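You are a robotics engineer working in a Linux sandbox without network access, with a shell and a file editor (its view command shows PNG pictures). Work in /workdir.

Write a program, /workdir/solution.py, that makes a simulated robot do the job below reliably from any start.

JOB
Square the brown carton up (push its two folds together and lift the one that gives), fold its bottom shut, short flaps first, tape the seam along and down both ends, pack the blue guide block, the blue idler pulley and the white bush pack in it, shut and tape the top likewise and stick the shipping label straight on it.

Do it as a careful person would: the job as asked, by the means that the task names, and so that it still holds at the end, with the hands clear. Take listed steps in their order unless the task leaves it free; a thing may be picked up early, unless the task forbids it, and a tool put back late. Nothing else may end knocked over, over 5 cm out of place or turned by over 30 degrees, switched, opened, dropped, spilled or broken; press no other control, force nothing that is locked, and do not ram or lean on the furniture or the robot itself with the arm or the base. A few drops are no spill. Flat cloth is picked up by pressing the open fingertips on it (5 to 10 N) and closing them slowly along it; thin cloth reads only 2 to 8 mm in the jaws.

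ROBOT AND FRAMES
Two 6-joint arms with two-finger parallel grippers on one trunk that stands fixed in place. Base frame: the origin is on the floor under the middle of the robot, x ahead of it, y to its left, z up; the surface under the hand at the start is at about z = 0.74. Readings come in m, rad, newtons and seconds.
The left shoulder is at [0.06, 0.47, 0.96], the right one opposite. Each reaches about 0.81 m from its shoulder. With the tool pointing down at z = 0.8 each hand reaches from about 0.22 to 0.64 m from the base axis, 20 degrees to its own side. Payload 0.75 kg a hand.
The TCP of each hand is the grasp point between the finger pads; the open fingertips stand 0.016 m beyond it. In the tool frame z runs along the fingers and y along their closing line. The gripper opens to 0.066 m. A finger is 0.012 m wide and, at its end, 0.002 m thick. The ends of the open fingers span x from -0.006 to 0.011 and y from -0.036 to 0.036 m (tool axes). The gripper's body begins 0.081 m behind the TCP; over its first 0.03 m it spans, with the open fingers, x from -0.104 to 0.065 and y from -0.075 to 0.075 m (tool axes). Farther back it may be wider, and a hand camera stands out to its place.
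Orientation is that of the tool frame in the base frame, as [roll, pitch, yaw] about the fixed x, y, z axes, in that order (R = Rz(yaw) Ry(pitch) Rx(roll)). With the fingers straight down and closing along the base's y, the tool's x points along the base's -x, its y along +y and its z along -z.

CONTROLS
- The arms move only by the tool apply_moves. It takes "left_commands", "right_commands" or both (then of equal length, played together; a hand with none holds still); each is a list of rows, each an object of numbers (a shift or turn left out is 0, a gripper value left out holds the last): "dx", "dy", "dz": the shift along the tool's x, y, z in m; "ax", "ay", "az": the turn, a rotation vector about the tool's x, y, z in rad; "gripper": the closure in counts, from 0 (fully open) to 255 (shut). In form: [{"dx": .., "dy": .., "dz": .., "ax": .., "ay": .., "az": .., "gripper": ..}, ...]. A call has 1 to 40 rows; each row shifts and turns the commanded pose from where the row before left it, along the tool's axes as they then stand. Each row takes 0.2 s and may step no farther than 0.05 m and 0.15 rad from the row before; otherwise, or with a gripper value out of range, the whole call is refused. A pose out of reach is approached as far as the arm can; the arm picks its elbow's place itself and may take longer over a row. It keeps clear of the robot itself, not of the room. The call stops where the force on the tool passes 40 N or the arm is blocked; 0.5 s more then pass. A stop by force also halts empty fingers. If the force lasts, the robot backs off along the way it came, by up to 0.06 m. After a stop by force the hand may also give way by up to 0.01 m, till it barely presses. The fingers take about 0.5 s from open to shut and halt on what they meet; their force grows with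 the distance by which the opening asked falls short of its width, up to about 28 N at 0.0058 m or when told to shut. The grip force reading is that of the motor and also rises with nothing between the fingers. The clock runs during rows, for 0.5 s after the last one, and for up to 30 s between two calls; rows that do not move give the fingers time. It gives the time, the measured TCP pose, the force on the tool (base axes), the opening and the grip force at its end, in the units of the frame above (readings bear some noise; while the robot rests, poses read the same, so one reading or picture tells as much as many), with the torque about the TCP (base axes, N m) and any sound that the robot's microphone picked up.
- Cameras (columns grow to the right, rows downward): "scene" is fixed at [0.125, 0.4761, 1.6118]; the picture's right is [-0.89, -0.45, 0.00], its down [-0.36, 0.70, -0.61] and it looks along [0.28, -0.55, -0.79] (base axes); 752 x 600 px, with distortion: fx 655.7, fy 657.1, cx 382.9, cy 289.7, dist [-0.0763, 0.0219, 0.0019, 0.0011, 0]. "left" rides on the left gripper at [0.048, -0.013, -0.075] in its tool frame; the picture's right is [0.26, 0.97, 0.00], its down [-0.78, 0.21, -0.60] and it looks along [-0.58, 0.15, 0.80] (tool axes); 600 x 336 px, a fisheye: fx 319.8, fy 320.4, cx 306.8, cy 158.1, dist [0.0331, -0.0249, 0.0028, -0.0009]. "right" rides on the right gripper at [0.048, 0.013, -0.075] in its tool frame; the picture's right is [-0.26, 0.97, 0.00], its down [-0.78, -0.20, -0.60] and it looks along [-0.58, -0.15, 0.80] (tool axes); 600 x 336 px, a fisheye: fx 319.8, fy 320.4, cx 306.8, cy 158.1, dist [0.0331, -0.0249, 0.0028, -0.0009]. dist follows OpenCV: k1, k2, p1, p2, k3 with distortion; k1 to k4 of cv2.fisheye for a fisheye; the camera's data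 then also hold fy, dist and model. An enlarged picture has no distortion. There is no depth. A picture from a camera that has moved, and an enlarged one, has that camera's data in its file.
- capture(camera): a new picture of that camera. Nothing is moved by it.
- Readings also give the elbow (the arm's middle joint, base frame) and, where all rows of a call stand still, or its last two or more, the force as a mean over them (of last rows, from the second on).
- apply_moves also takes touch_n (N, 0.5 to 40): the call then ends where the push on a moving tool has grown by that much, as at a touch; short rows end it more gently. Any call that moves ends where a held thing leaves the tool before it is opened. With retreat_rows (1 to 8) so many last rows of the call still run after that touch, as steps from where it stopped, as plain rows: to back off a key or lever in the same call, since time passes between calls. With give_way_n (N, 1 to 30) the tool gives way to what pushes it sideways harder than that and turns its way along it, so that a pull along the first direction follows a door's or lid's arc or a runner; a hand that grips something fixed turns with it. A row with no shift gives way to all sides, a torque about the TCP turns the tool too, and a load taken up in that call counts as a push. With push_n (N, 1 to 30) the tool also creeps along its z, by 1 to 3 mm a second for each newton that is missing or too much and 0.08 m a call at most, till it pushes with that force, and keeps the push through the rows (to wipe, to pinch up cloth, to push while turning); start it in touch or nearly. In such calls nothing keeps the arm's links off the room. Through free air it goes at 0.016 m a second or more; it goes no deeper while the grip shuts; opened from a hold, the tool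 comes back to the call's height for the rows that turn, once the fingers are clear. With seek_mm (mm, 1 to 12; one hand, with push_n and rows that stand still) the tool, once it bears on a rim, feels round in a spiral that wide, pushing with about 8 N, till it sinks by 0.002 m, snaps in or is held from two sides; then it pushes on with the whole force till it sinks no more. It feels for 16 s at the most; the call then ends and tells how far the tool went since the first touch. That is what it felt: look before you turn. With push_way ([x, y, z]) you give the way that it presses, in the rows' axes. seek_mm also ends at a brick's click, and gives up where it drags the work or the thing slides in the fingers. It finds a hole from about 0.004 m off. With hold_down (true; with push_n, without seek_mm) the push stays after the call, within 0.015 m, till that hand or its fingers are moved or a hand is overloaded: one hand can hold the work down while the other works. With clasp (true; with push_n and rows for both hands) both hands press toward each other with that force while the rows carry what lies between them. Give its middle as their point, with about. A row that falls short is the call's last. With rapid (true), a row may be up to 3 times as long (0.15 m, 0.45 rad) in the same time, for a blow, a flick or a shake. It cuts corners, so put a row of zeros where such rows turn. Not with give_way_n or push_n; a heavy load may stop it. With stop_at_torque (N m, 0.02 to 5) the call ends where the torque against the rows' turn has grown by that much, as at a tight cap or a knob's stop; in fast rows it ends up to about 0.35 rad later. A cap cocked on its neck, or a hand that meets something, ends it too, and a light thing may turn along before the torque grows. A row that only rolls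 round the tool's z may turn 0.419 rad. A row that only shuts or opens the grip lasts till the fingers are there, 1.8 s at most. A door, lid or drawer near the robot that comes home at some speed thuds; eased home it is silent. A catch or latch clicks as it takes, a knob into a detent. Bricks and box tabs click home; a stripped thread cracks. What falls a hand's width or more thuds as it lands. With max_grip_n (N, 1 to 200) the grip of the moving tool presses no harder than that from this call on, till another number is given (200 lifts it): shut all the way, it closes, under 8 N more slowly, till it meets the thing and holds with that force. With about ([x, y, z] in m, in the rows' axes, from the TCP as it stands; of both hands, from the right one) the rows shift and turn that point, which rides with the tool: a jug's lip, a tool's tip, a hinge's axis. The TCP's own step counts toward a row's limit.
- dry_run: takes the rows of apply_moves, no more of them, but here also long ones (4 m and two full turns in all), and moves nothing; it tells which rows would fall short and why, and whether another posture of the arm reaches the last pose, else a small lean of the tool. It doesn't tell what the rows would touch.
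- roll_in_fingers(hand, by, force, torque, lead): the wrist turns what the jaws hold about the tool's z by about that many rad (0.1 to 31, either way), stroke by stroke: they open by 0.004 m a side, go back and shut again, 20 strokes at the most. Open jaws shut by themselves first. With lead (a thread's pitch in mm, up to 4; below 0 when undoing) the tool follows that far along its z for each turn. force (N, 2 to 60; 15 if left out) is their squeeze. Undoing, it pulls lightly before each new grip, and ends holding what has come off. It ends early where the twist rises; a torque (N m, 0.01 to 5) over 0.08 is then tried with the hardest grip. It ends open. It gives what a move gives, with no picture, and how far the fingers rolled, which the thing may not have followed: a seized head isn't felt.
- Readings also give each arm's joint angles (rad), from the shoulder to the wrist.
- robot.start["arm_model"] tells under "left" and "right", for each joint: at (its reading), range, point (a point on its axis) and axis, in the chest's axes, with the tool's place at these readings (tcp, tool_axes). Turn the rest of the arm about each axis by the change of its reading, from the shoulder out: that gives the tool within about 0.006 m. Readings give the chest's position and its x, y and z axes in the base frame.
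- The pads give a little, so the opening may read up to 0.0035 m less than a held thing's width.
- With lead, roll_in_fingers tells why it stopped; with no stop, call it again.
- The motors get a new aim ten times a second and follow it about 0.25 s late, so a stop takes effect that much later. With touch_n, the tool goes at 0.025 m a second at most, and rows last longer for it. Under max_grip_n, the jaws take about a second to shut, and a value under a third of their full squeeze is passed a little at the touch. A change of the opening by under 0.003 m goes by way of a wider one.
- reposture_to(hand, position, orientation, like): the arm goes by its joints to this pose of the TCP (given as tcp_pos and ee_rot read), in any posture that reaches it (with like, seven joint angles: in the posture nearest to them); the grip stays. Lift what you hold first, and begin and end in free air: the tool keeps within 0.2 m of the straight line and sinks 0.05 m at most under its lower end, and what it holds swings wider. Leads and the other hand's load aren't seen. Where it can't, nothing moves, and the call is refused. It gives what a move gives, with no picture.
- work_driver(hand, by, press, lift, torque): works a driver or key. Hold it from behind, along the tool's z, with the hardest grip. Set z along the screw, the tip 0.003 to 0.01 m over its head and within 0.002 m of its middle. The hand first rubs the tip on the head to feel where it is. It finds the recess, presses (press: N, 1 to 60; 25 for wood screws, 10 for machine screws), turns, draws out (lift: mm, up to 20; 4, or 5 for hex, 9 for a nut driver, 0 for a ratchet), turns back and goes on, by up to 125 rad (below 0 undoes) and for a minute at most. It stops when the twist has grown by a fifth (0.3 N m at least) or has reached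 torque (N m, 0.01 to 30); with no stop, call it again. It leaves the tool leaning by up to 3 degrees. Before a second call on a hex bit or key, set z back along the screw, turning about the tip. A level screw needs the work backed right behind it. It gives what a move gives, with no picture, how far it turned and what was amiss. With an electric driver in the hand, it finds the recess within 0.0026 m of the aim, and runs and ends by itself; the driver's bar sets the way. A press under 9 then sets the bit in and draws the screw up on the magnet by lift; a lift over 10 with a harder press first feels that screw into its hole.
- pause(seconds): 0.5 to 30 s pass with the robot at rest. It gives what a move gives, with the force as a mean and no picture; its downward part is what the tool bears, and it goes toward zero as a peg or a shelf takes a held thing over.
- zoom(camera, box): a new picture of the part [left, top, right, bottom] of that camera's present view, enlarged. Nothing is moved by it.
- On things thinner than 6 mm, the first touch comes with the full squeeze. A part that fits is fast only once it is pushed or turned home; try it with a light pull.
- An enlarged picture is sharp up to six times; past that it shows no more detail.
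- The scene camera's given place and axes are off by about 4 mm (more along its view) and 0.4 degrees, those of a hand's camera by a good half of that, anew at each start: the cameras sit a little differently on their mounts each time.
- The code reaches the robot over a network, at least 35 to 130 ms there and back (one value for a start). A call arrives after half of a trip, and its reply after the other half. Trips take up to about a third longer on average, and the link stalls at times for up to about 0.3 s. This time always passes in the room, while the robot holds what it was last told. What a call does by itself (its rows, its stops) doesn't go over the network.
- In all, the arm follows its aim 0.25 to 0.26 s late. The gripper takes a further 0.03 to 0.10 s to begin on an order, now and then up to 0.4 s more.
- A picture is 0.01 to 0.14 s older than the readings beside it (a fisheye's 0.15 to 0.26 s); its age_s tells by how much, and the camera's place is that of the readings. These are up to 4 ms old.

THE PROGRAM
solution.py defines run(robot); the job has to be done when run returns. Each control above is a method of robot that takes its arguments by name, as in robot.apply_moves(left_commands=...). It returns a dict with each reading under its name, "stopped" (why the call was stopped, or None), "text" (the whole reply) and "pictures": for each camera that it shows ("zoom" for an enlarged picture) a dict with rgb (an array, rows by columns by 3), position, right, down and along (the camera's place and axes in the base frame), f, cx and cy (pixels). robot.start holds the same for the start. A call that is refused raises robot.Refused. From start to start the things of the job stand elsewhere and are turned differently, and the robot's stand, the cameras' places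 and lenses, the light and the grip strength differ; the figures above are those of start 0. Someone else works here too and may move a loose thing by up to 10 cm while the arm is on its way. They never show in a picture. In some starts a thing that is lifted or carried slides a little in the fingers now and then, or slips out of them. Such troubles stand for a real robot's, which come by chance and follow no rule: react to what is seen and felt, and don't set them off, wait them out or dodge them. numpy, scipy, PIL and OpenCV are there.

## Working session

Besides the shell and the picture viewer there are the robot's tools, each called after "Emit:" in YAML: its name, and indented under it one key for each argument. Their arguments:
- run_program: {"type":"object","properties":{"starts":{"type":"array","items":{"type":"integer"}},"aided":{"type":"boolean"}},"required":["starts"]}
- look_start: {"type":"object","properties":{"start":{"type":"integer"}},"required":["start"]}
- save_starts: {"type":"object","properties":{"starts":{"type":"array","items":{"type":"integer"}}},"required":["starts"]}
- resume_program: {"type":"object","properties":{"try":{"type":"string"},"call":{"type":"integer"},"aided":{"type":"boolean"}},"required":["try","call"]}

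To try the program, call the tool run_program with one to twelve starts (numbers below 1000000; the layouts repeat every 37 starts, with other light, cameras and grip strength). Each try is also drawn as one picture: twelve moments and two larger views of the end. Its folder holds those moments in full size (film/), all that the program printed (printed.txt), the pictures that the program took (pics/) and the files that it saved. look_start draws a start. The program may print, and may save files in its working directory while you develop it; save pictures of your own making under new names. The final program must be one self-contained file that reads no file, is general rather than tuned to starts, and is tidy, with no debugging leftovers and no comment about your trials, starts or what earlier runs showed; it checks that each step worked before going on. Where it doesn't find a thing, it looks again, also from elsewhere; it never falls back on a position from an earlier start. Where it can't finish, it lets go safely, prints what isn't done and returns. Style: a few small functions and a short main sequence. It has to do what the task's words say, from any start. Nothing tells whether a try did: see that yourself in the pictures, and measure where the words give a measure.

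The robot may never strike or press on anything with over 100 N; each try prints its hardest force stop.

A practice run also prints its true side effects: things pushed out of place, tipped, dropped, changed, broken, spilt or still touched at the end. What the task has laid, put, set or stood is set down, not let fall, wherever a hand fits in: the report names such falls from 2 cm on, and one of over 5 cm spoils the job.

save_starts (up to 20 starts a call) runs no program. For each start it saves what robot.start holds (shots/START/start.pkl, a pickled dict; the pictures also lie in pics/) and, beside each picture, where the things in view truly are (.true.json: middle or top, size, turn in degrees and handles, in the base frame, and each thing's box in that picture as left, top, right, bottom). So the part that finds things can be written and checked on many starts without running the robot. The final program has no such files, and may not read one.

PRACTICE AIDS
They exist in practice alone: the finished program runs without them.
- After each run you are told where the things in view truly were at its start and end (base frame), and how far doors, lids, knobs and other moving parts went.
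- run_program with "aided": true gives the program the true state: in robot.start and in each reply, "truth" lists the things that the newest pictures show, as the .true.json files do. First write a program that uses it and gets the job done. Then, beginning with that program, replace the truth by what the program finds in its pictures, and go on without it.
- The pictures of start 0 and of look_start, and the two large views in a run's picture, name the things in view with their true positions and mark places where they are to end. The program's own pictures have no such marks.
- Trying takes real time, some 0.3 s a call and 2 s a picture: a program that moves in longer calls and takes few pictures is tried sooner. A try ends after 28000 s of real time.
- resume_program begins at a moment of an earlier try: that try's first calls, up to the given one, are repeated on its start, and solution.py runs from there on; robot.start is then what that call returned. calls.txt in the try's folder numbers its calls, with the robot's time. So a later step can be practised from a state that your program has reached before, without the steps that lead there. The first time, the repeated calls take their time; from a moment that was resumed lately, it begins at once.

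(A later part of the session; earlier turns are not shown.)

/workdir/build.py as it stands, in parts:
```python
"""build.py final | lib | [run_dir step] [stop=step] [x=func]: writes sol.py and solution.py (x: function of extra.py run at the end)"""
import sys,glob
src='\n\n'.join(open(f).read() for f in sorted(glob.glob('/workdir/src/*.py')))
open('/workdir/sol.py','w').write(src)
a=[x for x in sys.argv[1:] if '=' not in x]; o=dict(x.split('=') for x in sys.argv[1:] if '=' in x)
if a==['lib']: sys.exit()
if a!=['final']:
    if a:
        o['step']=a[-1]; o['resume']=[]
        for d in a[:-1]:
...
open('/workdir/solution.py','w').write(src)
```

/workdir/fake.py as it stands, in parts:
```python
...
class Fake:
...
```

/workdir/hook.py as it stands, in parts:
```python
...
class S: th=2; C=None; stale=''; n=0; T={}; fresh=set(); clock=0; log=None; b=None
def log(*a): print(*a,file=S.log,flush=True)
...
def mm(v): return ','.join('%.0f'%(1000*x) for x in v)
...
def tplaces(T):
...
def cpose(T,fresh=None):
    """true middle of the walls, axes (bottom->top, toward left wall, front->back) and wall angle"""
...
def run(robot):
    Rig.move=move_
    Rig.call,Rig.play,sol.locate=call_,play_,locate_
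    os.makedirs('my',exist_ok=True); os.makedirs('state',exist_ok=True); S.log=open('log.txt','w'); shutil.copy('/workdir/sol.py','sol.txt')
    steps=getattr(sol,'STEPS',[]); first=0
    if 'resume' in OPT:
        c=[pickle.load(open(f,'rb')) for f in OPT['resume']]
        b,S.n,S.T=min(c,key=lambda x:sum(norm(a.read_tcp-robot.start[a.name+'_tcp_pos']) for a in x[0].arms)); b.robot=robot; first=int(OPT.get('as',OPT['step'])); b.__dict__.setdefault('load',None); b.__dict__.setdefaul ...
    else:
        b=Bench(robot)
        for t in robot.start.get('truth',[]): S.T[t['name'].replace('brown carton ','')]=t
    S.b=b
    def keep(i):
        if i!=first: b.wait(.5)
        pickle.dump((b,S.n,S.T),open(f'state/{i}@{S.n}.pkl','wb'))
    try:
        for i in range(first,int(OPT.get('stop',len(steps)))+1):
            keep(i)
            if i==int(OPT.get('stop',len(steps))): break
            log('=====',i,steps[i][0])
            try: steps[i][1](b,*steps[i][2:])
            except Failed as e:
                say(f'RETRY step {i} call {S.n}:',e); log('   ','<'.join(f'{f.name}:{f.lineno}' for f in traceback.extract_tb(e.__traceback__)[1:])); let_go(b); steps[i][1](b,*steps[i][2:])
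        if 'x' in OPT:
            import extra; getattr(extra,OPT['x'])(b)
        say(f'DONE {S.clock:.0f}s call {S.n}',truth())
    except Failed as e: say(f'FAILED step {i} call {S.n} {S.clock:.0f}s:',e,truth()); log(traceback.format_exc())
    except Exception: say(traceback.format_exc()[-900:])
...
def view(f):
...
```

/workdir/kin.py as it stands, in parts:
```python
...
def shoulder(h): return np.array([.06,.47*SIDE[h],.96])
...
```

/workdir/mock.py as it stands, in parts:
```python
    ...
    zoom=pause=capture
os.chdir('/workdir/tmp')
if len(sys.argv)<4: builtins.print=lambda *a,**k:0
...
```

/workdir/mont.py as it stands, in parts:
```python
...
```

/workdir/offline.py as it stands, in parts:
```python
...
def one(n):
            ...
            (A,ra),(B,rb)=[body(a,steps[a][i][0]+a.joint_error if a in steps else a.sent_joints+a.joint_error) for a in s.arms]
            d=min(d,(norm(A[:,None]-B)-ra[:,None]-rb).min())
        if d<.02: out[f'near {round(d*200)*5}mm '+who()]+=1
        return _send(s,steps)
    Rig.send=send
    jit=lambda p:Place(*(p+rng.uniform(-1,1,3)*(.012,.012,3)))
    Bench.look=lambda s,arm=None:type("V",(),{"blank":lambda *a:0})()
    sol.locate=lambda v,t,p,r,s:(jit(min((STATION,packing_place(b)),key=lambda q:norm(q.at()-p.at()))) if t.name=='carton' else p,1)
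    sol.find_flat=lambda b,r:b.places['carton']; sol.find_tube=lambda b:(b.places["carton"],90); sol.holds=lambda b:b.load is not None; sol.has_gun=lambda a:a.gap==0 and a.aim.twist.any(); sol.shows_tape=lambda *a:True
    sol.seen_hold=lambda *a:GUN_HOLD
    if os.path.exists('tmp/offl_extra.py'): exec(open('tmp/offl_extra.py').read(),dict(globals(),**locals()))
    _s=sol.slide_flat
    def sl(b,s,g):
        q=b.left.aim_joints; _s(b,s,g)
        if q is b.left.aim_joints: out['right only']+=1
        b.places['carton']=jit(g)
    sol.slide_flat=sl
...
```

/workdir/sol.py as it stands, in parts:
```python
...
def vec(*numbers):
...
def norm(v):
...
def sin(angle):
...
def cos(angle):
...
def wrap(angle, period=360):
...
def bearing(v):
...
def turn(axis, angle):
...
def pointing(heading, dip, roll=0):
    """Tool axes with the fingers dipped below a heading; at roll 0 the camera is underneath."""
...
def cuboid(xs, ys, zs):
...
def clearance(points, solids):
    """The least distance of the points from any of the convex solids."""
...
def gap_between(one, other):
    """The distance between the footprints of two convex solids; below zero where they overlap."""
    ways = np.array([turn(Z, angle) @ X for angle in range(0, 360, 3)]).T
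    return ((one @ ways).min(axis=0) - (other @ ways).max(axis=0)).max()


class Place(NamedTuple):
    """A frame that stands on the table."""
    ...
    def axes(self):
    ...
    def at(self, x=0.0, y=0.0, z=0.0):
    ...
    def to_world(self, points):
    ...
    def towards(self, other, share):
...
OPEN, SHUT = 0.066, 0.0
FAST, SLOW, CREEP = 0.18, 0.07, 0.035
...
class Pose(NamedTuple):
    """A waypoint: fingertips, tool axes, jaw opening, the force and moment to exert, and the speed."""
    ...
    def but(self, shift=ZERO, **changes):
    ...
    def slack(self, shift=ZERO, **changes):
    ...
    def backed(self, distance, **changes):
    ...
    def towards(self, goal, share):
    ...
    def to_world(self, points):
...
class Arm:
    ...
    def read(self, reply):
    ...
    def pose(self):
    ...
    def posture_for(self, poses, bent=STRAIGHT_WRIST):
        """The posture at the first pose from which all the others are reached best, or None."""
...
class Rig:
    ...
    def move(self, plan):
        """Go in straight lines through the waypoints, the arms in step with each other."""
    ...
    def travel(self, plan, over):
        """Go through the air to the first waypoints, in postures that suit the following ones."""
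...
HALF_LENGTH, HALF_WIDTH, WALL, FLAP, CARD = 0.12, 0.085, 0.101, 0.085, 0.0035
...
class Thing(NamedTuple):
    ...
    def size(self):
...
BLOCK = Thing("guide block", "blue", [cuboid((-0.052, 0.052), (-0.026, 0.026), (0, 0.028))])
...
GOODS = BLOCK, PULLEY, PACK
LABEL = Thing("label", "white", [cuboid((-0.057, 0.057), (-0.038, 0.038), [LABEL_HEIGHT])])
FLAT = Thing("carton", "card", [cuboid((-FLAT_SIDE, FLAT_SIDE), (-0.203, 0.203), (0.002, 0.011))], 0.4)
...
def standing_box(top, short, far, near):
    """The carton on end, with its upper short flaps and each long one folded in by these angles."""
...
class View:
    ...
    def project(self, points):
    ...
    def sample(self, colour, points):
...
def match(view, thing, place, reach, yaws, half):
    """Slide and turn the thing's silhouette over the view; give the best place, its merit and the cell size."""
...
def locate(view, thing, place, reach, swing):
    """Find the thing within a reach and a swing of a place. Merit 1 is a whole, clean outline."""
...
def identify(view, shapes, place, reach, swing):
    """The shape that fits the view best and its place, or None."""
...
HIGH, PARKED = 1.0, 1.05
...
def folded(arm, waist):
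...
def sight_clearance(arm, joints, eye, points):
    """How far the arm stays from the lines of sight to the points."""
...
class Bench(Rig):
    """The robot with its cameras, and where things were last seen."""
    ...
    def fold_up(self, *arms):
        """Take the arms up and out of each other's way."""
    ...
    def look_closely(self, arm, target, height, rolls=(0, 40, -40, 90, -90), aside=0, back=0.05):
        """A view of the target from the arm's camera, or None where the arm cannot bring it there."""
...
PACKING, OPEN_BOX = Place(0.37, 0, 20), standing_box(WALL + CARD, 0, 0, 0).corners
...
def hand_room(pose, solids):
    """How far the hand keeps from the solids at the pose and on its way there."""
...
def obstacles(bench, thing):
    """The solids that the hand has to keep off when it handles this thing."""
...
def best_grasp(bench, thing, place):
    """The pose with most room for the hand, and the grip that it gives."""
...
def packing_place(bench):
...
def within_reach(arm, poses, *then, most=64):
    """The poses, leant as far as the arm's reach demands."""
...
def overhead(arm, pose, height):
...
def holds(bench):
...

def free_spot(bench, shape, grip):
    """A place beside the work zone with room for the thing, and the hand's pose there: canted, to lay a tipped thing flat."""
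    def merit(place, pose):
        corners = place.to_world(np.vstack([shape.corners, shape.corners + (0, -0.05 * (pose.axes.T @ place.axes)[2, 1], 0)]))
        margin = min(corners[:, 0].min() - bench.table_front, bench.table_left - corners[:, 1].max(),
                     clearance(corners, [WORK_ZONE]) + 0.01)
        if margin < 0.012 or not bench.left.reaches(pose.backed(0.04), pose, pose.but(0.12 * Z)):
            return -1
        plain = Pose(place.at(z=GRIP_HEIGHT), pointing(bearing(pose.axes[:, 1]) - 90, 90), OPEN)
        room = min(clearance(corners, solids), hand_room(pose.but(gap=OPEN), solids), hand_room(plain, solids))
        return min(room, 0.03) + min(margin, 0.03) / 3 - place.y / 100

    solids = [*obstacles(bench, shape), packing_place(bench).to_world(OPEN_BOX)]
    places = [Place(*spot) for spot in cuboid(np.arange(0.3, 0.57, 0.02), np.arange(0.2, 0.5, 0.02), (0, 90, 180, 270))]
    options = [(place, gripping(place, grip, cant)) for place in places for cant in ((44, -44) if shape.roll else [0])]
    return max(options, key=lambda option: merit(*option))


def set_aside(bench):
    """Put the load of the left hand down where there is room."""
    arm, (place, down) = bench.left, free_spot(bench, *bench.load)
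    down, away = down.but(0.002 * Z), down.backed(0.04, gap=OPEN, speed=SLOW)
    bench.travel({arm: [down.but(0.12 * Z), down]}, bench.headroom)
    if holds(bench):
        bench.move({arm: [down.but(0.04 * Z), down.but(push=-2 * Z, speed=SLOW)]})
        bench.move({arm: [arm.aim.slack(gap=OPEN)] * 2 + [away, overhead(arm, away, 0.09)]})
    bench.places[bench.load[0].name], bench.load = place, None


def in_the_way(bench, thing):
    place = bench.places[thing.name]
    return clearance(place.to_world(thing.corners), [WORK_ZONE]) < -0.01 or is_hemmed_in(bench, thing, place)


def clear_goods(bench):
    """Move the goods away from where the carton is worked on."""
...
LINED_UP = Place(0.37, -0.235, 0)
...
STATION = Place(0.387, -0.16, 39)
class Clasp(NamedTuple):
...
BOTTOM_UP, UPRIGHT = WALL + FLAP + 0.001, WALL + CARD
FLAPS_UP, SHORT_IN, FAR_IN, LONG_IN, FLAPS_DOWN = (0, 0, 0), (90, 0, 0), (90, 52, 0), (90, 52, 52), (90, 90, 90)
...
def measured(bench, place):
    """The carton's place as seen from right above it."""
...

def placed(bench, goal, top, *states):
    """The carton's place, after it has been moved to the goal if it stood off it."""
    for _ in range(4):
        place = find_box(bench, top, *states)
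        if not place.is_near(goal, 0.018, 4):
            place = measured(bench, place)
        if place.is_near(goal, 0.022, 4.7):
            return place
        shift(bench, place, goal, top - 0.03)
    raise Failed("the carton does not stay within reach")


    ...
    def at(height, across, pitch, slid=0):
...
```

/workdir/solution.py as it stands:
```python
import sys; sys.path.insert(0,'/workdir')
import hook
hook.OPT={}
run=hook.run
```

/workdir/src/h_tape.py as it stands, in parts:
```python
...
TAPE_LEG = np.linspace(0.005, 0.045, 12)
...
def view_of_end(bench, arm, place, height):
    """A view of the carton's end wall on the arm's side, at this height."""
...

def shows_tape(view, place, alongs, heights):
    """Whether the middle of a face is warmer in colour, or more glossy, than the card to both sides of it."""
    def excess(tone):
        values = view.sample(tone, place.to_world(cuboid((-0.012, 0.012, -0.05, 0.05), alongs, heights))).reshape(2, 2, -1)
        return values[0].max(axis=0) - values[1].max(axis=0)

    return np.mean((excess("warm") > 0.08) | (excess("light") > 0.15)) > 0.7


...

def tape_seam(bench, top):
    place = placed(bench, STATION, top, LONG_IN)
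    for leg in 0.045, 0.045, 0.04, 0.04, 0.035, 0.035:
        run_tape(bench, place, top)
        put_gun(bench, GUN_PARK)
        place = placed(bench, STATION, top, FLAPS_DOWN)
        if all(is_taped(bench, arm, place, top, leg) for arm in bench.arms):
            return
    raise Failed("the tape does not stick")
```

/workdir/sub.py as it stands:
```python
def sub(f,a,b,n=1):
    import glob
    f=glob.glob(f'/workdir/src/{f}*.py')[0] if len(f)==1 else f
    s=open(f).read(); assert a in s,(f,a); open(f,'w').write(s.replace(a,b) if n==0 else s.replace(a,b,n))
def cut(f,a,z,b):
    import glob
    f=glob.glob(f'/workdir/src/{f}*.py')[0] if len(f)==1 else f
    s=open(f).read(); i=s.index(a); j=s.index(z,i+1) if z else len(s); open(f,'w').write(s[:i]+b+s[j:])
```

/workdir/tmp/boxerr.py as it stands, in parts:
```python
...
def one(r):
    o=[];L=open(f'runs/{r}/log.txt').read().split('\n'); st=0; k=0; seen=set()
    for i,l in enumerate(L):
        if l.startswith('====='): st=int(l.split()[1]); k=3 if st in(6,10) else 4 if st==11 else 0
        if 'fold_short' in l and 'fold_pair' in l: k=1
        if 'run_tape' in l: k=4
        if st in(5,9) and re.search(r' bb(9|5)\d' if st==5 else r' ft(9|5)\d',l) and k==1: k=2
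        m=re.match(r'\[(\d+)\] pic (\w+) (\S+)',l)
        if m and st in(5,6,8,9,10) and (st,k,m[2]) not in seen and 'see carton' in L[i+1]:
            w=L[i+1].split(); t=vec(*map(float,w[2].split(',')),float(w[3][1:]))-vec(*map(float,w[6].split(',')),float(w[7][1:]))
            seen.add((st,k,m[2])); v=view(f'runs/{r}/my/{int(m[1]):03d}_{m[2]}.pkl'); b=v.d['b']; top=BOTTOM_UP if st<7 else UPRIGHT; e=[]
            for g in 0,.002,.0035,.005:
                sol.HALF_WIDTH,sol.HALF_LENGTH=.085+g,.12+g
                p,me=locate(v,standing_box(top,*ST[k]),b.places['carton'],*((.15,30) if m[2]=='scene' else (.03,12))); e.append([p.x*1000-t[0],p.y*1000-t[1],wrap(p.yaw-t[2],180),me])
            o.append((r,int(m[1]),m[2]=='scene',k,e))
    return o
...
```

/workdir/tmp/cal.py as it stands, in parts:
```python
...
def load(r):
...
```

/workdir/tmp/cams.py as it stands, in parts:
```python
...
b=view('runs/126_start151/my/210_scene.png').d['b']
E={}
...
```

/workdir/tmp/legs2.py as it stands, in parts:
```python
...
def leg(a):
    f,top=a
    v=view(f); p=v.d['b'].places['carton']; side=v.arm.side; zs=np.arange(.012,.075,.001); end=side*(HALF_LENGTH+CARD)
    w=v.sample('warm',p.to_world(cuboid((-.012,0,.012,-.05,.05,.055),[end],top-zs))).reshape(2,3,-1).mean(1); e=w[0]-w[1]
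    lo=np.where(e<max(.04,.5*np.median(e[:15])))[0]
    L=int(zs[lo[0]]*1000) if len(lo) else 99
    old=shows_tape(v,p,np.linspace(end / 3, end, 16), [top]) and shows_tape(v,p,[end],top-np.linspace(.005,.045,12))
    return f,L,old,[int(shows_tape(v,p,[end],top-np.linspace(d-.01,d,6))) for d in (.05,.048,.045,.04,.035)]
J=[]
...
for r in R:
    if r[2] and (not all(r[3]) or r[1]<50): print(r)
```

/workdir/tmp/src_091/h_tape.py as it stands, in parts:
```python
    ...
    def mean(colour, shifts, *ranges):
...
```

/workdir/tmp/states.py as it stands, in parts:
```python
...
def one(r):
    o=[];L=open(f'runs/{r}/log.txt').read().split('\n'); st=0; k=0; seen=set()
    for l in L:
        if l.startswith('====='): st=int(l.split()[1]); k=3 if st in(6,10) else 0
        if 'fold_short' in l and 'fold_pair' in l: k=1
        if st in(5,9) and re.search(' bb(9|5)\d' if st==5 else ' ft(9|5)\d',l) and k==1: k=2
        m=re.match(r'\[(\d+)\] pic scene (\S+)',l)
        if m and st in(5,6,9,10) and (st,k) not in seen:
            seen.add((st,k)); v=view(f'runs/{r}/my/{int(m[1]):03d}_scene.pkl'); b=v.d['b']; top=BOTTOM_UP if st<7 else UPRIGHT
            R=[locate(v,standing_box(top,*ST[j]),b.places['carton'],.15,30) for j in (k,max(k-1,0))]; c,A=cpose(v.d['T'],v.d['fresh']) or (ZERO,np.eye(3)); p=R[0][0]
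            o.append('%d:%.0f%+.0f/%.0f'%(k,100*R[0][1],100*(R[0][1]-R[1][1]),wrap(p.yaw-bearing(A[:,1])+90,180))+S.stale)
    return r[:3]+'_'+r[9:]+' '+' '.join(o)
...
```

```bash
cd /workdir; cat > tmp/t3.py <<'E'
import sys,glob; sys.path.insert(0,'/workdir'); sys.path.insert(0,'/workdir/tmp')
from hook import *
from multiprocessing import Pool
ST={5:(FLAPS_UP,SHORT_IN),6:(SHORT_IN,FAR_IN,LONG_IN),7:(LONG_IN,FLAPS_DOWN),9:(FLAPS_UP,),12:(FLAPS_UP,SHORT_IN),13:(SHORT_IN,FAR_IN,LONG_IN),14:(LONG_IN,FLAPS_DOWN),15:(FLAPS_DOWN,)}
def one(a):
    f,step=a; v=view(f); b=v.d['b']; p=b.places['carton']; S.C=None
    if not cpose(v.d['T'],v.d['fresh']) or S.stale: return None
    c,R=S.C; o=[]
    for k in 1,.2:
        m,q=max(locate(v,standing_box(BOTTOM_UP if step<8 else UPRIGHT,*s),p,.15*k,30*k)[::-1] for s in ST[step])
        o.append((round(m,2),int(1000*norm(vec(*q[:2])-c[:2])),int(wrap(q.yaw-bearing(R[:,1])+90,180))))
    return f,step,np.array(o)
J=[]
for lg in sorted(sum((glob.glob(f'runs/{a}/log.txt') for a in sys.argv[1:]),[])):
    d=lg[:-8]; step=0; L=open(lg).readlines()
    for l,n in zip(L,L[1:]):
        if l.startswith('====='): step=int(l.split()[1])
        elif ' pic scene' in l and 'see carton' in n and step in ST: J.append((f'{d}/my/{int(l[1:l.index(chr(93))]):03d}_scene.pkl',step))
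with Pool(4) as P: R=[r for r in P.map(one,J) if r]
print(len(R))
for f,s,o in R:
    best=o[o[:,0].argmax()]
    if max(o[0,1],best[1])>17 or max(abs(o[0,2]),abs(best[2]))>4: print(f[5:],s,*o)
E
python3 tmp/t3.py 126_start151 126_start153 113_start114 110_start61 110_start51 126_start39 114_start133 114_start138
cat > tmp/t4.py <<'E'
import sys; sys.path.insert(0,'/workdir/tmp')
from cams import *
P={'box':STATION.to_world(standing_box(BOTTOM_UP,*SHORT_IN).corners),'flat':LINED_UP.to_world(FLAT.corners),'pack':PACKING.to_world(OPEN_BOX),'goods':Place(.4,.25,0).to_world(BLOCK.corners)}
def st(arm,w,r): return Pose(vec(*arm.shoulder[:2], PARKED) + r * turn(Z, w) @ X, pointing(w, 90), OPEN)
for n in 153,114,151,12,8,133,51,39,61,116:
    e=np.array(E[n]['position']); arm=b.left if e[1]>0 else b.right
    print(n,*[k+' %d>%s'%(1000*max(sight_clearance(arm,arm.posture_for([folded(arm,w)]),e,p) for w in arm.side*vec(-105,-20,0,10,40)),mm([sight_clearance(arm,arm.posture_for([st(arm,-105*arm.side,r)]),e,p) for r in (.36,.42,.48)])) for k,p in P.items()])
E
python3 tmp/t4.py
```

```text
115
114_start138/my/185_scene.pkl 6 [  0.75   8.   -14.  ] [0.82 2.   0.  ]
126_start151/my/220_scene.pkl 6 [  0.53   9.   -63.  ] [  0.53  11.   -64.  ]
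126_start151/my/227_scene.pkl 6 [  0.52  24.   -52.  ] [  0.52  24.   -53.  ]
153 box 59>27,33,68 flat 37>36,39,56 pack 110>57,58,73 goods 242>105,113,130
114 box 41>47,59,66 flat 37>30,44,57 pack 27>26,47,56 goods 42>45,59,82
151 box 25>63,81,94 flat 49>55,69,90 pack 17>48,73,88 goods 32>66,92,121
12 box 67>98,118,134 flat 75>91,112,132 pack 83>92,114,134 goods 117>123,142,172
8 box 73>106,119,129 flat 70>100,114,128 pack 63>98,115,130 goods 76>119,140,165
133 box 88>112,116,121 flat 79>99,109,120 pack 73>98,110,120 goods 94>126,141,160
51 box 51>79,93,111 flat 35>59,82,102 pack 72>98,107,118 goods 152>175,182,185
39 box 69>52,68,102 flat 50>44,73,96 pack 32>67,89,108 goods 102>153,169,183
61 box 34>24,27,30 flat 37>23,19,31 pack 21>17,40,49 goods 75>109,124,132
116 box 103>128,136,144 flat 91>112,130,142 pack 120>137,141,146 goods 202>214,214,214
```

```bash
cd /workdir; grep -n 'identify(\|table_left\|measured(' src/*.py | cut -c1-190; cat > tmp/t5.py <<'E'
import sys,glob,re; sys.path.insert(0,'/workdir')
from hook import *
R={}
for f in glob.glob('runs/1*_start*/state/2@*'):
    b=pickle.load(open(f,'rb'))[0]; R[int(re.findall(r'start(\d+)',f)[0])]=(b.table_left,b.table_front)
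for k in range(37): print(k,*['%.0f/%.0f'%(1000*v[0],1000*v[1]) for n,v in sorted(R.items()) if n%37==k],end=' | ')
E
python3 tmp/t5.py
```

```text
src/b_vision.py:110:    def __init__(self, picture, tint, table_left, arm=None):
src/b_vision.py:111:        self.picture, self.table_left, self.arm, self.maps = picture, table_left, arm, colour_maps(picture, tint)
src/b_vision.py:176:    patch = view.sample(thing.colour, grid) * (grid[..., 1] < view.table_left + 0.03)
src/b_vision.py:199:def identify(view, shapes, place, reach, swing):
src/c_bench.py:39:        self.table_front, self.table_left = -np.inf, np.inf
src/c_bench.py:52:        return View(picture, self.tints[name], self.table_left, arm).correct(self.scene_error)
src/c_bench.py:95:            sighting = identify(view, shapes, place, reach, swing)
src/d_goods.py:15:    bench.table_left = grid[bare.sum(axis=1) > 20, 0, 1].max()
src/d_goods.py:116:        return identify(view, SHAPES[thing.name], place, 0.03, 90)
src/d_goods.py:169:        margin = min(corners[:, 0].min() - bench.table_front, bench.table_left - corners[:, 1].max(),
src/e_gun.py:35:        return identify(bench.look_closely(bench.right, place.at(-0.05), 0.34), shapes, place, reach, swing)
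src/g_flaps.py:46:    place, stages = measured(bench, place), [[-20], [0], *([angle, 5] for angle in range(13, 144, 13)), [115], [90], [70]]
src/g_flaps.py:80:def measured(bench, place):
src/g_flaps.py:85:    return (identify(view, [bench.carton], place, 0.03, 12) or (None, place))[1]
src/g_flaps.py:93:            place = measured(bench, place)
src/i_pack.py:55:        sighting = identify(view, [shape._replace(proof=0.45) for shape in SHAPES[good.name]], box, 0.1, 90)
src/i_pack.py:75:        box = measured(bench, placed(bench, packing_place(bench), UPRIGHT, FLAPS_UP))
src/j_label.py:43:    closer = identify(bench.look_closely(bench.left, place.at(z=LABEL_HEIGHT), 0.22), [LABEL], place, 0.12, 30)
src/j_label.py:72:        sighting = identify(view, [STUCK_LABEL], target, 0.08, 30)
0 455/220 | 1 455/275 455/270 455/275 | 2 460/315 455/325 465/330 | 3 410/215 405/210 405/220 | 4 460/225 505/225 505/225 | 5 515/230 520/230 505/225 | 6 410/275 410/280 410/280 | 7 455/280 455/280 465/275 | 8 340/235 460/230 | 9 405/285 415/280 | 10 505/285 | 11 400/220 | 12 495/235 | 13 510/215 | 14 510/225 | 15 410/330 460/325 | 16 500/280 | 17 445/240 445/245 | 18 455/235 455/230 | 19 395/265 510/285 515/285 | 20 450/230 450/235 | 21 405/275 395/270 | 22 350/185 355/190 | 23 445/230 450/230 | 24 520/225 510/235 | 25 395/245 465/235 | 26 450/220 450/230 | 27 460/235 455/230 | 28 510/275 505/270 | 29 355/270 350/270 | 30 450/230 455/225 | 31 400/230 395/235 | 32 400/330 400/320 | 33 410/285 405/290 | 34 400/270 405/275 360/280 | 35 405/285 340/285 | 36 405/265 415/280 | 
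```

```bash
cd /workdir; cat > tmp/e.py <<'E'
from sub import *
sub('a','''    ways = np.array([turn(Z, angle) @ X for angle in range(0, 360, 3)]).T
''','''    angles = np.arange(0, 360, 3)
    ways = np.array([cos(angles), sin(angles), 0 * angles])
''')
cut('b','def identify',None,'''def identify(view, shapes, *searches):
    """The shape that fits the view best and its place, or None. A search is a place, a reach and a swing."""
    sightings = [(shape, *locate(view, shape, *search)) for shape in shapes for search in searches if view]
    proven = [(shape, seen, merit) for shape, seen, merit in sightings if merit > shape.proof]
    return max(proven, key=lambda sighting: sighting[2])[:2] if proven else None
''')
sub('c','identify(view, shapes, place, reach, swing)','identify(view, shapes, (place, reach, swing), (place, reach / 5, swing / 5))')
sub('d','SHAPES[thing.name], place, 0.03, 90)','SHAPES[thing.name], (place, 0.03, 90))')
sub('e','shapes, place, reach, swing)','shapes, (place, reach, swing))')
sub('i','box, 0.1, 90)','(box, 0.1, 90))')
sub('j','[LABEL], place, 0.12, 30)','[LABEL], (place, 0.12, 30))')
sub('j','target, 0.08, 30)','(target, 0.08, 30))')
cut('g','def measured','def placed','''def measured(bench, place, *guesses):
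    """The carton's place as seen from right above it."""
    arm = bench.left if place.y > STATION.y / 2 else bench.right
    view = bench.look_closely(arm, place.at(z=bench.carton.size[2]), 0.24)
    bench.fold_up(arm)
    sighting = identify(view, [bench.carton], *((guess, 0.03, 12) for guess in (place, *guesses)))
    bench.places[FLAT.name] = sighting[1] if sighting else place
    return bench.places[FLAT.name]


''')
sub('g','            place = measured(bench, place)','            place = measured(bench, place, goal)')
sub('d','room = min(clearance(corners, solids), hand_room(pose.but(gap=OPEN), solids), hand_room(plain, solids))',
 'room = min(hand_room(pose.but(gap=OPEN), solids), hand_room(plain, solids), *(gap_between(corners, solid) for solid in solids))')
E
python3 - < tmp/e.py; python3 build.py; sed -n 25,60p src/e_gun.py; sed -n 138,152p src/e_gun.py
cat > tmp/mc_spot.py <<'E'
import sys; sys.path.insert(0,'/workdir')
from fake import *
import sol,json,multiprocessing,re
TB={}
for f in glob.glob('runs/1*_start*/state/2@*'):
    b=pickle.load(open(f,'rb'))[0]; k=int(re.findall(r'start(\d+)',f)[0])%37; TB[k]=max(TB.get(k,(0,0)),(b.table_left,b.table_front))
def one(a):
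    n,cap=a; b=load('runs/081_start0/state/2@*'); S.log=open(os.devnull,'w'); T={}; out=[]
    for f in glob.glob(f'shots/{n}/pics/*.true.json'):
        d=json.load(open(f)); T.update({t['name']:t for t in (d if isinstance(d,list) else d['things'])})
    b.places.update(tplaces(T)); b.table_front=TB[n][1]; b.table_left=min(cap,TB[n][0])
    Bench.look=lambda s,arm=None:type("V",(),{"blank":lambda *a:0})()
    sol.locate=lambda v,t,p,r,s:(p,1 if not t.roll else 0); sol.holds=lambda b:b.load is not None
    fs=sol.free_spot
    def spot(b,sh,g,*k):
        p,d=fs(b,sh,g,*k); so=[*obstacles(b,sh),packing_place(b).to_world(OPEN_BOX)]; c=p.to_world(sh.corners)
        r=min(gap_between(c,s) for s in so),hand_room(d.but(gap=OPEN),so),b.table_left-c[:,1].max(),c[:,0].min()-b.table_front
        if min(r)<.006: out.append(f'{sh.name} {mm(p[:2])} y{p.yaw:.0f} r {mm(r)}')
        return p,d
    sol.free_spot=spot
    try:
        clear_goods(b); b.carton=standing_box(UPRIGHT,0,0,0); b.places['carton']=packing_place(b)
        for th in GOODS:
            g,grip=best_grasp(b,th,b.places[th.name]); r=hand_room(g,obstacles(b,th))
            if r<.004 or grip.tip[0] or grip.axes[2,2]>-.99: out.append(f'PICK {th.name} {r*1000:.0f} off {grip.tip[0]:.3f} {grip.axes[2,2]:.2f}')
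            b.places[th.name]=b.places['carton']
    except Failed as e: out.append('FAIL '+str(e))
    return n,mm([b.table_left,b.table_front]),out
if __name__=='__main__':
    with multiprocessing.Pool(4,maxtasksperchild=1) as P:
        for r in P.map(one,[(n,float(c)) for c in sys.argv[1:] for n in range(37)],1):
            if r[2]: print(*r)
E
time python3 tmp/mc_spot.py 1 .34
```

```text
    """The grasp on the handle, swung a little if the wrist's limits ask for it; None if it is out of reach."""
    grasp = gripping(place, GUN_GRIP).but(gap=0.05)
    swung = [grasp.but(axes=turn(Z, swing) @ grasp.axes) for swing in (0, 3, -3, 6, -6, 9, -9, 12, -12)]
    return next((pose for pose in swung if arm.reaches(pose, pose.but(0.12 * Z))), None)


def find_gun(bench):
    """How and where the gun lies, seen from close by if possible."""
    def close_by(shapes, reach, swing):
        place = bench.places[GUN.name]
        return identify(bench.look_closely(bench.right, place.at(-0.05), 0.34), shapes, (place, reach, swing))

    sighting = close_by([GUN._replace(proof=0.65)], 0.04, 20)
    if not sighting:
        sighting = bench.find(SHAPES[GUN.name], 0.7, 180)
        sighting = close_by(SHAPES[GUN.name], 0.09, 180) or sighting
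    bench.places[GUN.name] = sighting[1]
    return sighting


def gripped(grasp, lift):
    """Waypoints that come down on the gun, grip it and lift it a little."""
    shut = grasp.but(gap=SHUT)
    return [grasp.backed(0.06, gap=OPEN), grasp.but(gap=OPEN), shut, shut, shut, shut.but(lift * Z)]


def laying_over(arm, shape, place):
    """Ways to take a gun on its edge by the roll and to lay it over onto its plate."""
    side = np.sign(shape.roll)
    for lean, yaw, most in itertools.product((0, 20, -20, 40, -40), (0, 180), (0, 30)):
        grip = Pose(vec(0, -0.004 * side, 0.054), pointing(yaw, 90 + lean)).backed(0.024)
        over = turn(X, -42 * side)
        down = gripping(GUN_SPOT.shifted(0, -0.06 * side), Pose(over @ grip.tip + 0.019 * Z, over @ grip.axes))
        yield within_reach(arm, gripped(gripping(place, grip), 0.05), most=most), [down.but(0.06 * Z), down]


    """See to it that the gun lies at the goal."""
    for _ in range(6):
        if has_gun(bench.right):
            lay_gun(bench, goal)
        shape, place = find_gun(bench)
        if not shape.roll and place.is_near(goal, 0.025, 18):
            return
        take_gun(bench)
    raise Failed("the tape gun cannot be put in its place")


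def make_room(bench):
    clear_goods(bench)
    if bench.places[GUN.name].to_world(GUN.corners)[:, 1].max() > GUN_PARK.y + 0.07:
        put_gun(bench, GUN_PARK)
4 505,225 ['PICK guide block 3 off 0.000 -1.00']
15 460,325 ['PICK idler pulley 18 off 0.000 -0.91']
16 500,280 ['PICK bush pack 6 off 0.015 -1.00']
24 520,225 ['PICK bush pack 21 off 0.000 -0.91']
36 415,280 ['PICK bush pack 13 off -0.015 -1.00']
2 340,330 ['bush pack 500,200 y0 r 11,1,118,135']
4 340,225 ['PICK guide block 3 off 0.000 -1.00']
15 340,325 ['guide block 500,220 y0 r -10,-11,94,123', 'PICK guide block -0 off 0.031 -0.91', 'PICK idler pulley 18 off 0.000 -0.91']
16 340,280 ['PICK bush pack 6 off 0.015 -1.00']
24 340,225 ['PICK bush pack 21 off 0.000 -0.91']
36 340,280 ['PICK bush pack 13 off -0.015 -1.00']
real	3m41.277s
user	7m14.344s
sys	0m3.322s
```

```bash
cd /workdir; cat > tmp/e.py <<'E'
from sub import *
sub('d','def free_spot(bench, shape, grip):','def free_spot(bench, shape, grip, taken):')
sub('d','    solids = [*obstacles(bench, shape), packing_place(bench).to_world(OPEN_BOX)]','    solids = [*obstacles(bench, shape), *taken, packing_place(bench).to_world(OPEN_BOX)]')
cut('d','def set_aside','def in_the_way','''def set_aside(bench, *taken):
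    """Put the load of the left hand down where there is room. A spot where it stays above the table is taken."""
    arm, (shape, grip) = bench.left, bench.load
    place, down = free_spot(bench, shape, grip, taken)
    above, down, away = down.but(0.122 * Z), down.but(0.002 * Z), down.backed(0.04, gap=OPEN, speed=SLOW)
    bench.travel({arm: [above, down]}, bench.headroom)
    if holds(bench):
        bench.move({arm: [down.but(0.04 * Z), down.but(push=-2 * Z, speed=SLOW)]})
        if arm.pose.tip[2] > down.tip[2] + 0.013 and not shape.roll and len(taken) < 2:
            bench.move({arm: [above]})
            return set_aside(bench, *taken, place.to_world(shape.corners))
        bench.move({arm: [arm.aim.slack(gap=OPEN)] * 2 + [away, overhead(arm, away, 0.09)]})
    bench.places[shape.name], bench.load = place, None


''')
E
python3 - < tmp/e.py; python3 build.py; cat > tmp/t1.py <<'E'
import sys; sys.path.insert(0,'.')
from hook import *
v=view('runs/126_start151/my/218_scene.png'); b=v.d['b']; p=b.places['carton']
print(identify(v,[standing_box(BOTTOM_UP,*s) for s in (SHORT_IN,FAR_IN)],(p,.15,30),(p,.03,6))[1],[locate(v,standing_box(BOTTOM_UP,*s),p,.03,6) for s in (SHORT_IN,FAR_IN)])
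v=view('runs/126_start151/my/223_right.png'); b=v.d['b']; p=b.places['carton']
print(locate(v,b.carton,STATION,.03,12))
E
python3 tmp/t1.py; python3 tmp/legs.py 126; python3 tmp/ends.py 126
```

```text
Place(x=np.float64(0.39009407646317285), y=np.float64(-0.1583870803502444), yaw=np.float64(41.0)) [(Place(x=np.float64(0.3601763221229524), y=np.float64(-0.17734498948346497), yaw=np.float64(32.5)), np.float64(0.32671434958861784)), (Place(x=np.float64(0.39009407646317285), y=np.float64(-0.1583870803502444), yaw=np.float64(41.0)), np.float64(0.6406660257661325))]
(Place(x=np.float64(0.36826293532275617), y=np.float64(-0.16936448297059215), yaw=np.float64(38.0)), np.float64(0.502088674031417))
126_start146  | l55 r57 | l99 l99 r99
126_start147  | l62 r60 | l99 r99
126_start148  | l57 r63 | l99 r99
126_start149  | l57 r60 | l99 r99
126_start150  | l62 r55 | l99 r99
126_start151 
126_start152  | l69 r54 | l99 r99
126_start153  | l57 r61 | l39 r99
126_start154  | l59 r56 | l99 r99
126_start155  | l63 r60 | l99 r99
126_start39  | l65 r54 | l99 r99
126_start44  | l63 r60 | l99 r99
```

View /workdir/tmp/a.png

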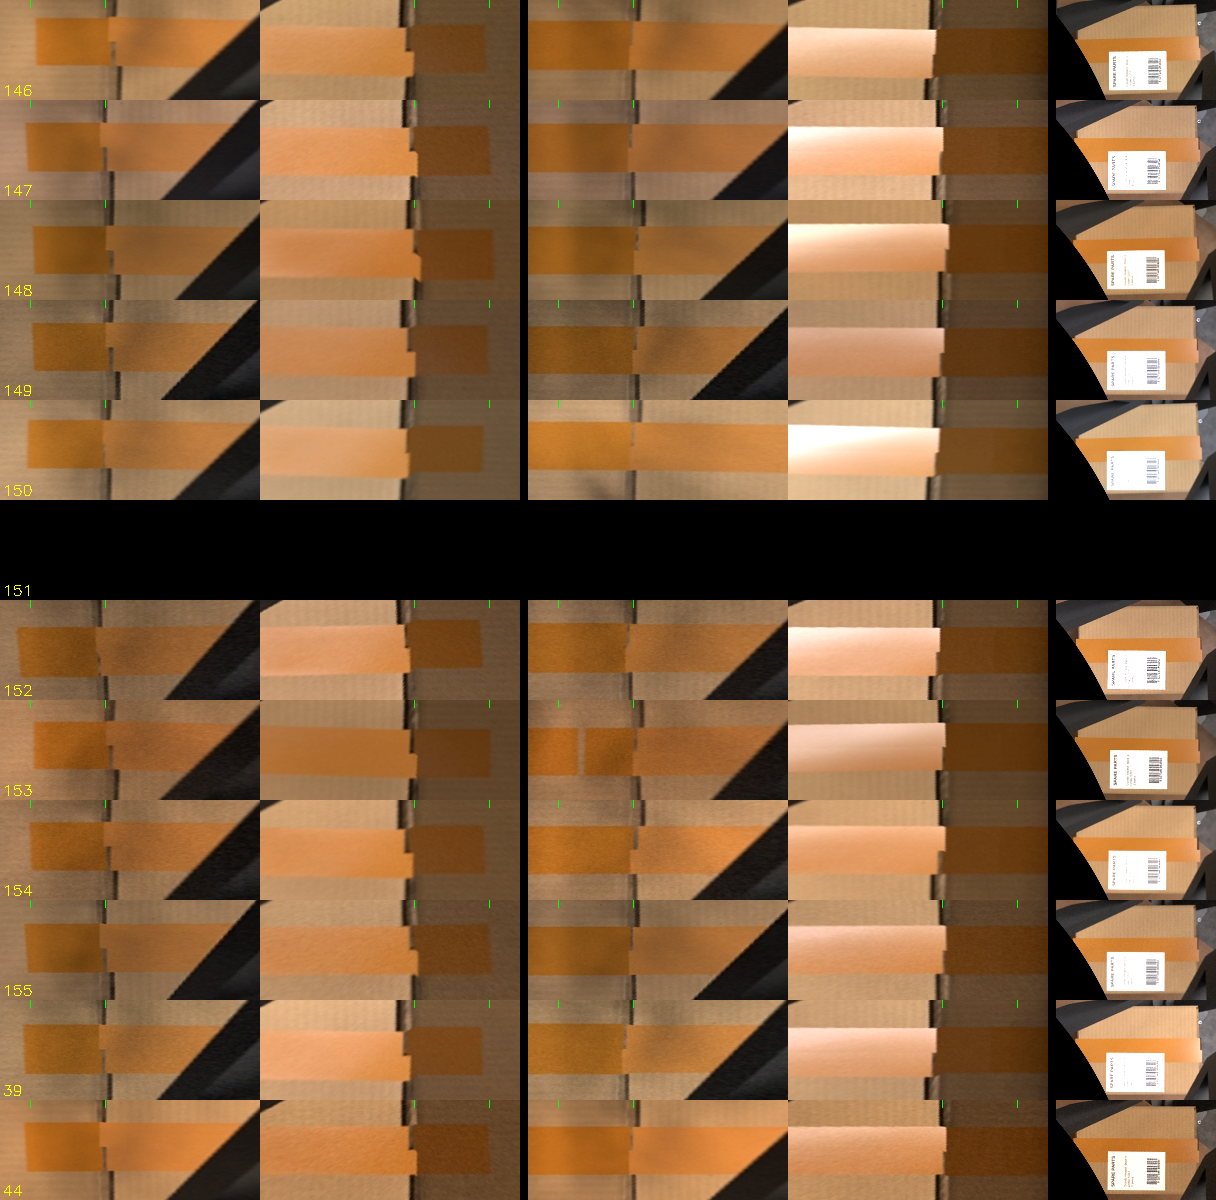

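```bash
cd /workdir; cat > tmp/t1.py <<'E'
import sys; sys.path.insert(0,'.')
from hook import *
for i,f in enumerate(('223','230')):
    v=view(f'runs/126_start151/my/{f}_right.png'); b=v.d['b']; t=Place(.396,-.158,40); sh=standing_box(BOTTOM_UP,*FAR_IN)
    print([locate(v,standing_box(BOTTOM_UP,*s),STATION,.03,12) for s in (SHORT_IN,FAR_IN,LONG_IN)],match(v,sh,t,0,[40],120))
    im=cv2.cvtColor(((v.maps['card']+1)*120).astype(np.uint8),cv2.COLOR_GRAY2BGR)
    for s in sh.solids: cv2.polylines(im,[cv2.convexHull(v.project(t.to_world(s))[::-1].T.astype(np.int32))],True,(0,0,255))
    cv2.imwrite(f'tmp/m{i}.png',im)
E
python3 tmp/t1.py | sed 's/np.float64//g' | cut -c1-600; python3 mont.py tmp/a.png 2 1 tmp/m0.png tmp/m1.png
```

```text
[(Place(x=(0.36826293532275617), y=(-0.16936448297059215), yaw=(38.0)), (0.502088674031417)), (Place(x=(0.3891328584858993), y=(-0.15371080131997011), yaw=(40.0)), (0.7269555167529894)), (Place(x=(0.3886696184578938), y=(-0.15505267049026306), yaw=(41.0)), (0.5210192915784764))] (Place(x=(0.3939845148994471), y=(-0.15598451489944706), yaw=40), (0.6977275987508721), (0.0020154851005529336))
[(Place(x=(0.3659468156135917), y=(-0.1717351825438365), yaw=(40.5)), (0.5094953606028766)), (Place(x=(0.38920909960412037), y=(-0.1535436354474713), yaw=(41.0)), (0.7069332123673073)), (Place(x=(0.38866731920905684), y=(-0.1567359280482205), yaw=(39.5)), (0.5430506415923845))] (Place(x=(0.39392874959835505), y=(-0.15592874959835504), yaw=40), (0.6668746452341009), (0.002071250401644977))
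```

View /workdir/tmp/a.png

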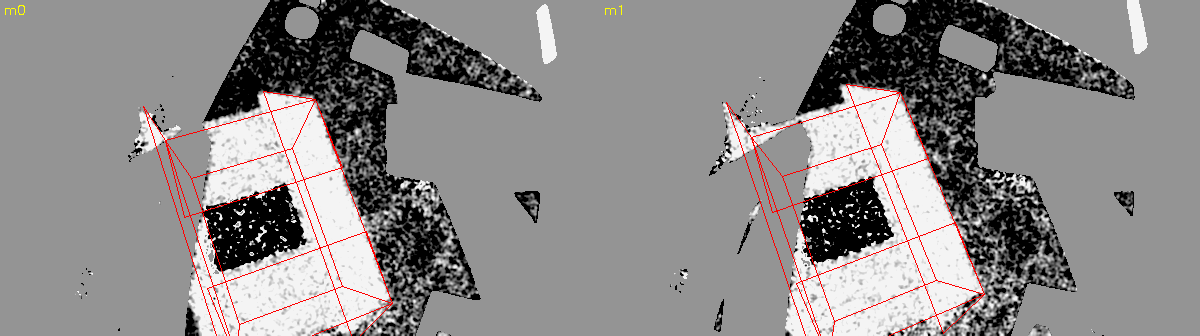

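```bash
cd /workdir; cat > tmp/e.py <<'E'
from sub import *
cut('g','def measured','def placed','''def measured(bench, place, *guesses, shapes=()):
    """The carton's place as seen from right above it."""
    arm = bench.left if place.y > STATION.y / 2 else bench.right
    view = bench.look_closely(arm, place.at(z=bench.carton.size[2]), 0.24)
    bench.fold_up(arm)
    sighting = identify(view, shapes or [bench.carton], *((guess, 0.03, 12) for guess in (place, *guesses)))
    bench.carton, bench.places[FLAT.name] = sighting or (bench.carton, place)
    return bench.places[FLAT.name]


''')
sub('g','measured(bench, place, goal)','measured(bench, place, goal, shapes=[standing_box(top, *state) for state in states])')
cut('h','def shows_tape','def tape_seam','''def tape_signs(view, place, alongs, heights):
    """How much warmer in colour, or more glossy, the middle of a face is than the card to both sides; over 1 on tape."""
    def excess(tone):
        values = view.sample(tone, place.to_world(cuboid((-0.012, 0.012, -0.05, 0.05), alongs, heights))).reshape(2, 2, -1)
        return values[0].max(axis=0) - values[1].max(axis=0)

    return np.maximum(excess("warm") / 0.08, excess("light") / 0.15)


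def shows_tape(view, place, alongs, heights):
    return np.mean(tape_signs(view, place, alongs, heights) > 1) > 0.7


def is_taped(bench, arm, place, top, leg):
    """Whether tape runs along the arm's half of the seam and, without a gap, this far down that end."""
    view, end = view_of_end(bench, arm, place, top - 0.03), arm.side * (HALF_LENGTH + CARD)
    signs = tape_signs(view, place, [end], top - np.arange(0.02, leg, 0.001))
    return (shows_tape(view, place, np.linspace(end / 3, end, 16), [top]) and shows_tape(view, place, [end], top - TAPE_LEG)
            and signs.min() > np.median(signs) / 2)


''')
sub('h','0.045, 0.045, 0.04, 0.04, 0.035, 0.035','0.046, 0.043, 0.035, 0.03, 0.025, 0.025')
E
grep -c tape_signs src/h_tape.py || python3 - < tmp/e.py; python3 build.py
python3 - <<'E'
s=open('/workdir/tmp/legs2.py').read()
s=s.replace("[int(shows_tape(v,p,[end],top-np.linspace(d-.01,d,6))) for d in (.05,.048,.045,.04,.035)]","[round(float(x.min()/np.median(x)),2) for d in (.046,.043,.035) for x in [tape_signs(v,p,[end],top-np.arange(.02,d,.001))]]").replace("not all(r[3])","min(r[3])<.62")
open('/workdir/tmp/legs2.py','w').write(s)
E
python3 tmp/legs2.py 107 109 110 113 114 126
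```

```text
0
281 250
('runs/110_start51/my/288_right.pkl', 48, np.True_, [0.87, 0.87, 0.89])
('runs/110_start61/my/242_right.pkl', 45, np.True_, [0.34, 0.82, 0.84])
('runs/114_start132/my/272_left.pkl', 36, np.True_, [-0.0, -0.0, 0.84])
('runs/114_start132/my/467_left.pkl', 40, np.True_, [0.0, 0.15, 0.99])
('runs/114_start134/my/250_left.pkl', 39, np.True_, [-0.0, 0.02, 0.98])
('runs/114_start135/my/479_left.pkl', 40, np.True_, [0.08, 0.15, 0.93])
('runs/126_start153/my/441_left.pkl', 39, np.True_, [0.11, 0.11, 0.96])
```

```bash
cd /workdir; python3 offline.py 2 3 35 2>&1 | cut -c1-200 | tail; python3 build.py final; cp -r src tmp/src_127; python3 -m pyflakes solution.py 2>&1 | head; wc -l solution.py; awk 'length>135' solution.py | wc -l
```

```text
Traceback (most recent call last):
  File "/workdir/offline.py", line 57, in <module>
    for n,o,t in P.map(one,list(map(int,sys.argv[2:])) or range(37),1):
                 ~~~~~^^^^^^^^^^^^^^^^^^^^^^^^^^^^^^^^^^^^^^^^^^^^^^^^
AttributeError: 'V' object has no attribute 'sample'
python3.13: No module named pyflakes
1919 solution.py
1
```

```bash
cd /workdir; grep -n 'shows_tape' offline.py fake.py | cut -c1-260; sed -i 's/sol.shows_tape=/sol.tape_signs=lambda *a:np.full(5,3.); sol.shows_tape=/' offline.py; python3 offline.py 2 3 35 2>&1 | cut -c1-200 | tail -5; python3 build.py final; awk 'length>132' solution.py
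```

```text
offline.py:26:    sol.find_flat=lambda b,r:b.places['carton']; sol.find_tube=lambda b:(b.places["carton"],90); sol.holds=lambda b:b.load is not None; sol.has_gun=lambda a:a.gap==0 and a.aim.twist.any(); sol.shows_tape=lambda *a:True
near -5mm press_label<stick_label 3 35
near 20mm press_label<stick_label 3
near 15mm press_label<stick_label 35
near 15mm fold_up<stick_label 35
done
            bench.move({arm: [*[shut] * 4, shut.but(out * Z, speed=SLOW), *within_reach(arm, [shut.but(out), shut.but(out + 0.09 * Z)])]})
        room = min(hand_room(pose.but(gap=OPEN), solids), hand_room(plain, solids), *(gap_between(corners, solid) for solid in solids))
    tips = [start.towards(goal, min(1, 1.6 * share))._replace(yaw=start.towards(goal, share).yaw).at(*spot, 0.011 - 0.002 * arm.side)
    tip = place.at(arm.side * HALF_WIDTH, 0, top) + flap @ (0.005 * arm.side, 0, radius or np.interp(angle, (40, 90), (0.068, 0.055)))
```

```bash
cd /workdir; cat > tmp/e.py <<'E'
from sub import *
sub('d','''            bench.move({arm: [*[shut] * 4, shut.but(out * Z, speed=SLOW), *within_reach(arm, [shut.but(out), shut.but(out + 0.09 * Z)])]})
''','''            rising = within_reach(arm, [shut.but(out), shut.but(out + 0.09 * Z)])
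            bench.move({arm: [*[shut] * 4, shut.but(out * Z, speed=SLOW), *rising]})
''')
sub('d','''        room = min(hand_room(pose.but(gap=OPEN), solids), hand_room(plain, solids), *(gap_between(corners, solid) for solid in solids))
''','''        room = min(hand_room(pose.but(gap=OPEN), solids), hand_room(plain, solids),
                   *(gap_between(corners, solid) for solid in solids))
''')
sub('f','''    tips = [start.towards(goal, min(1, 1.6 * share))._replace(yaw=start.towards(goal, share).yaw).at(*spot, 0.011 - 0.002 * arm.side)
            for share in np.linspace(0, 1, 9)]
''','''    places = [start.towards(goal, min(1, 1.6 * share))._replace(yaw=start.towards(goal, share).yaw)
              for share in np.linspace(0, 1, 9)]
    tips = [place.at(*spot, 0.011 - 0.002 * arm.side) for place in places]
''')
sub('g','''    tip = place.at(arm.side * HALF_WIDTH, 0, top) + flap @ (0.005 * arm.side, 0, radius or np.interp(angle, (40, 90), (0.068, 0.055)))
''','''    radius = radius or np.interp(angle, (40, 90), (0.068, 0.055))
    tip = place.at(arm.side * HALF_WIDTH, 0, top) + flap @ (0.005 * arm.side, 0, radius)
''')
E
python3 - < tmp/e.py; python3 build.py; python3 offline.py 2 3 2>&1 | cut -c1-200 | tail -2; python3 build.py final; rm -r tmp/src_127; cp -r src tmp/src_127; python3 -c "import solution"
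```

```text
near 20mm press_label<stick_label 3
done
```

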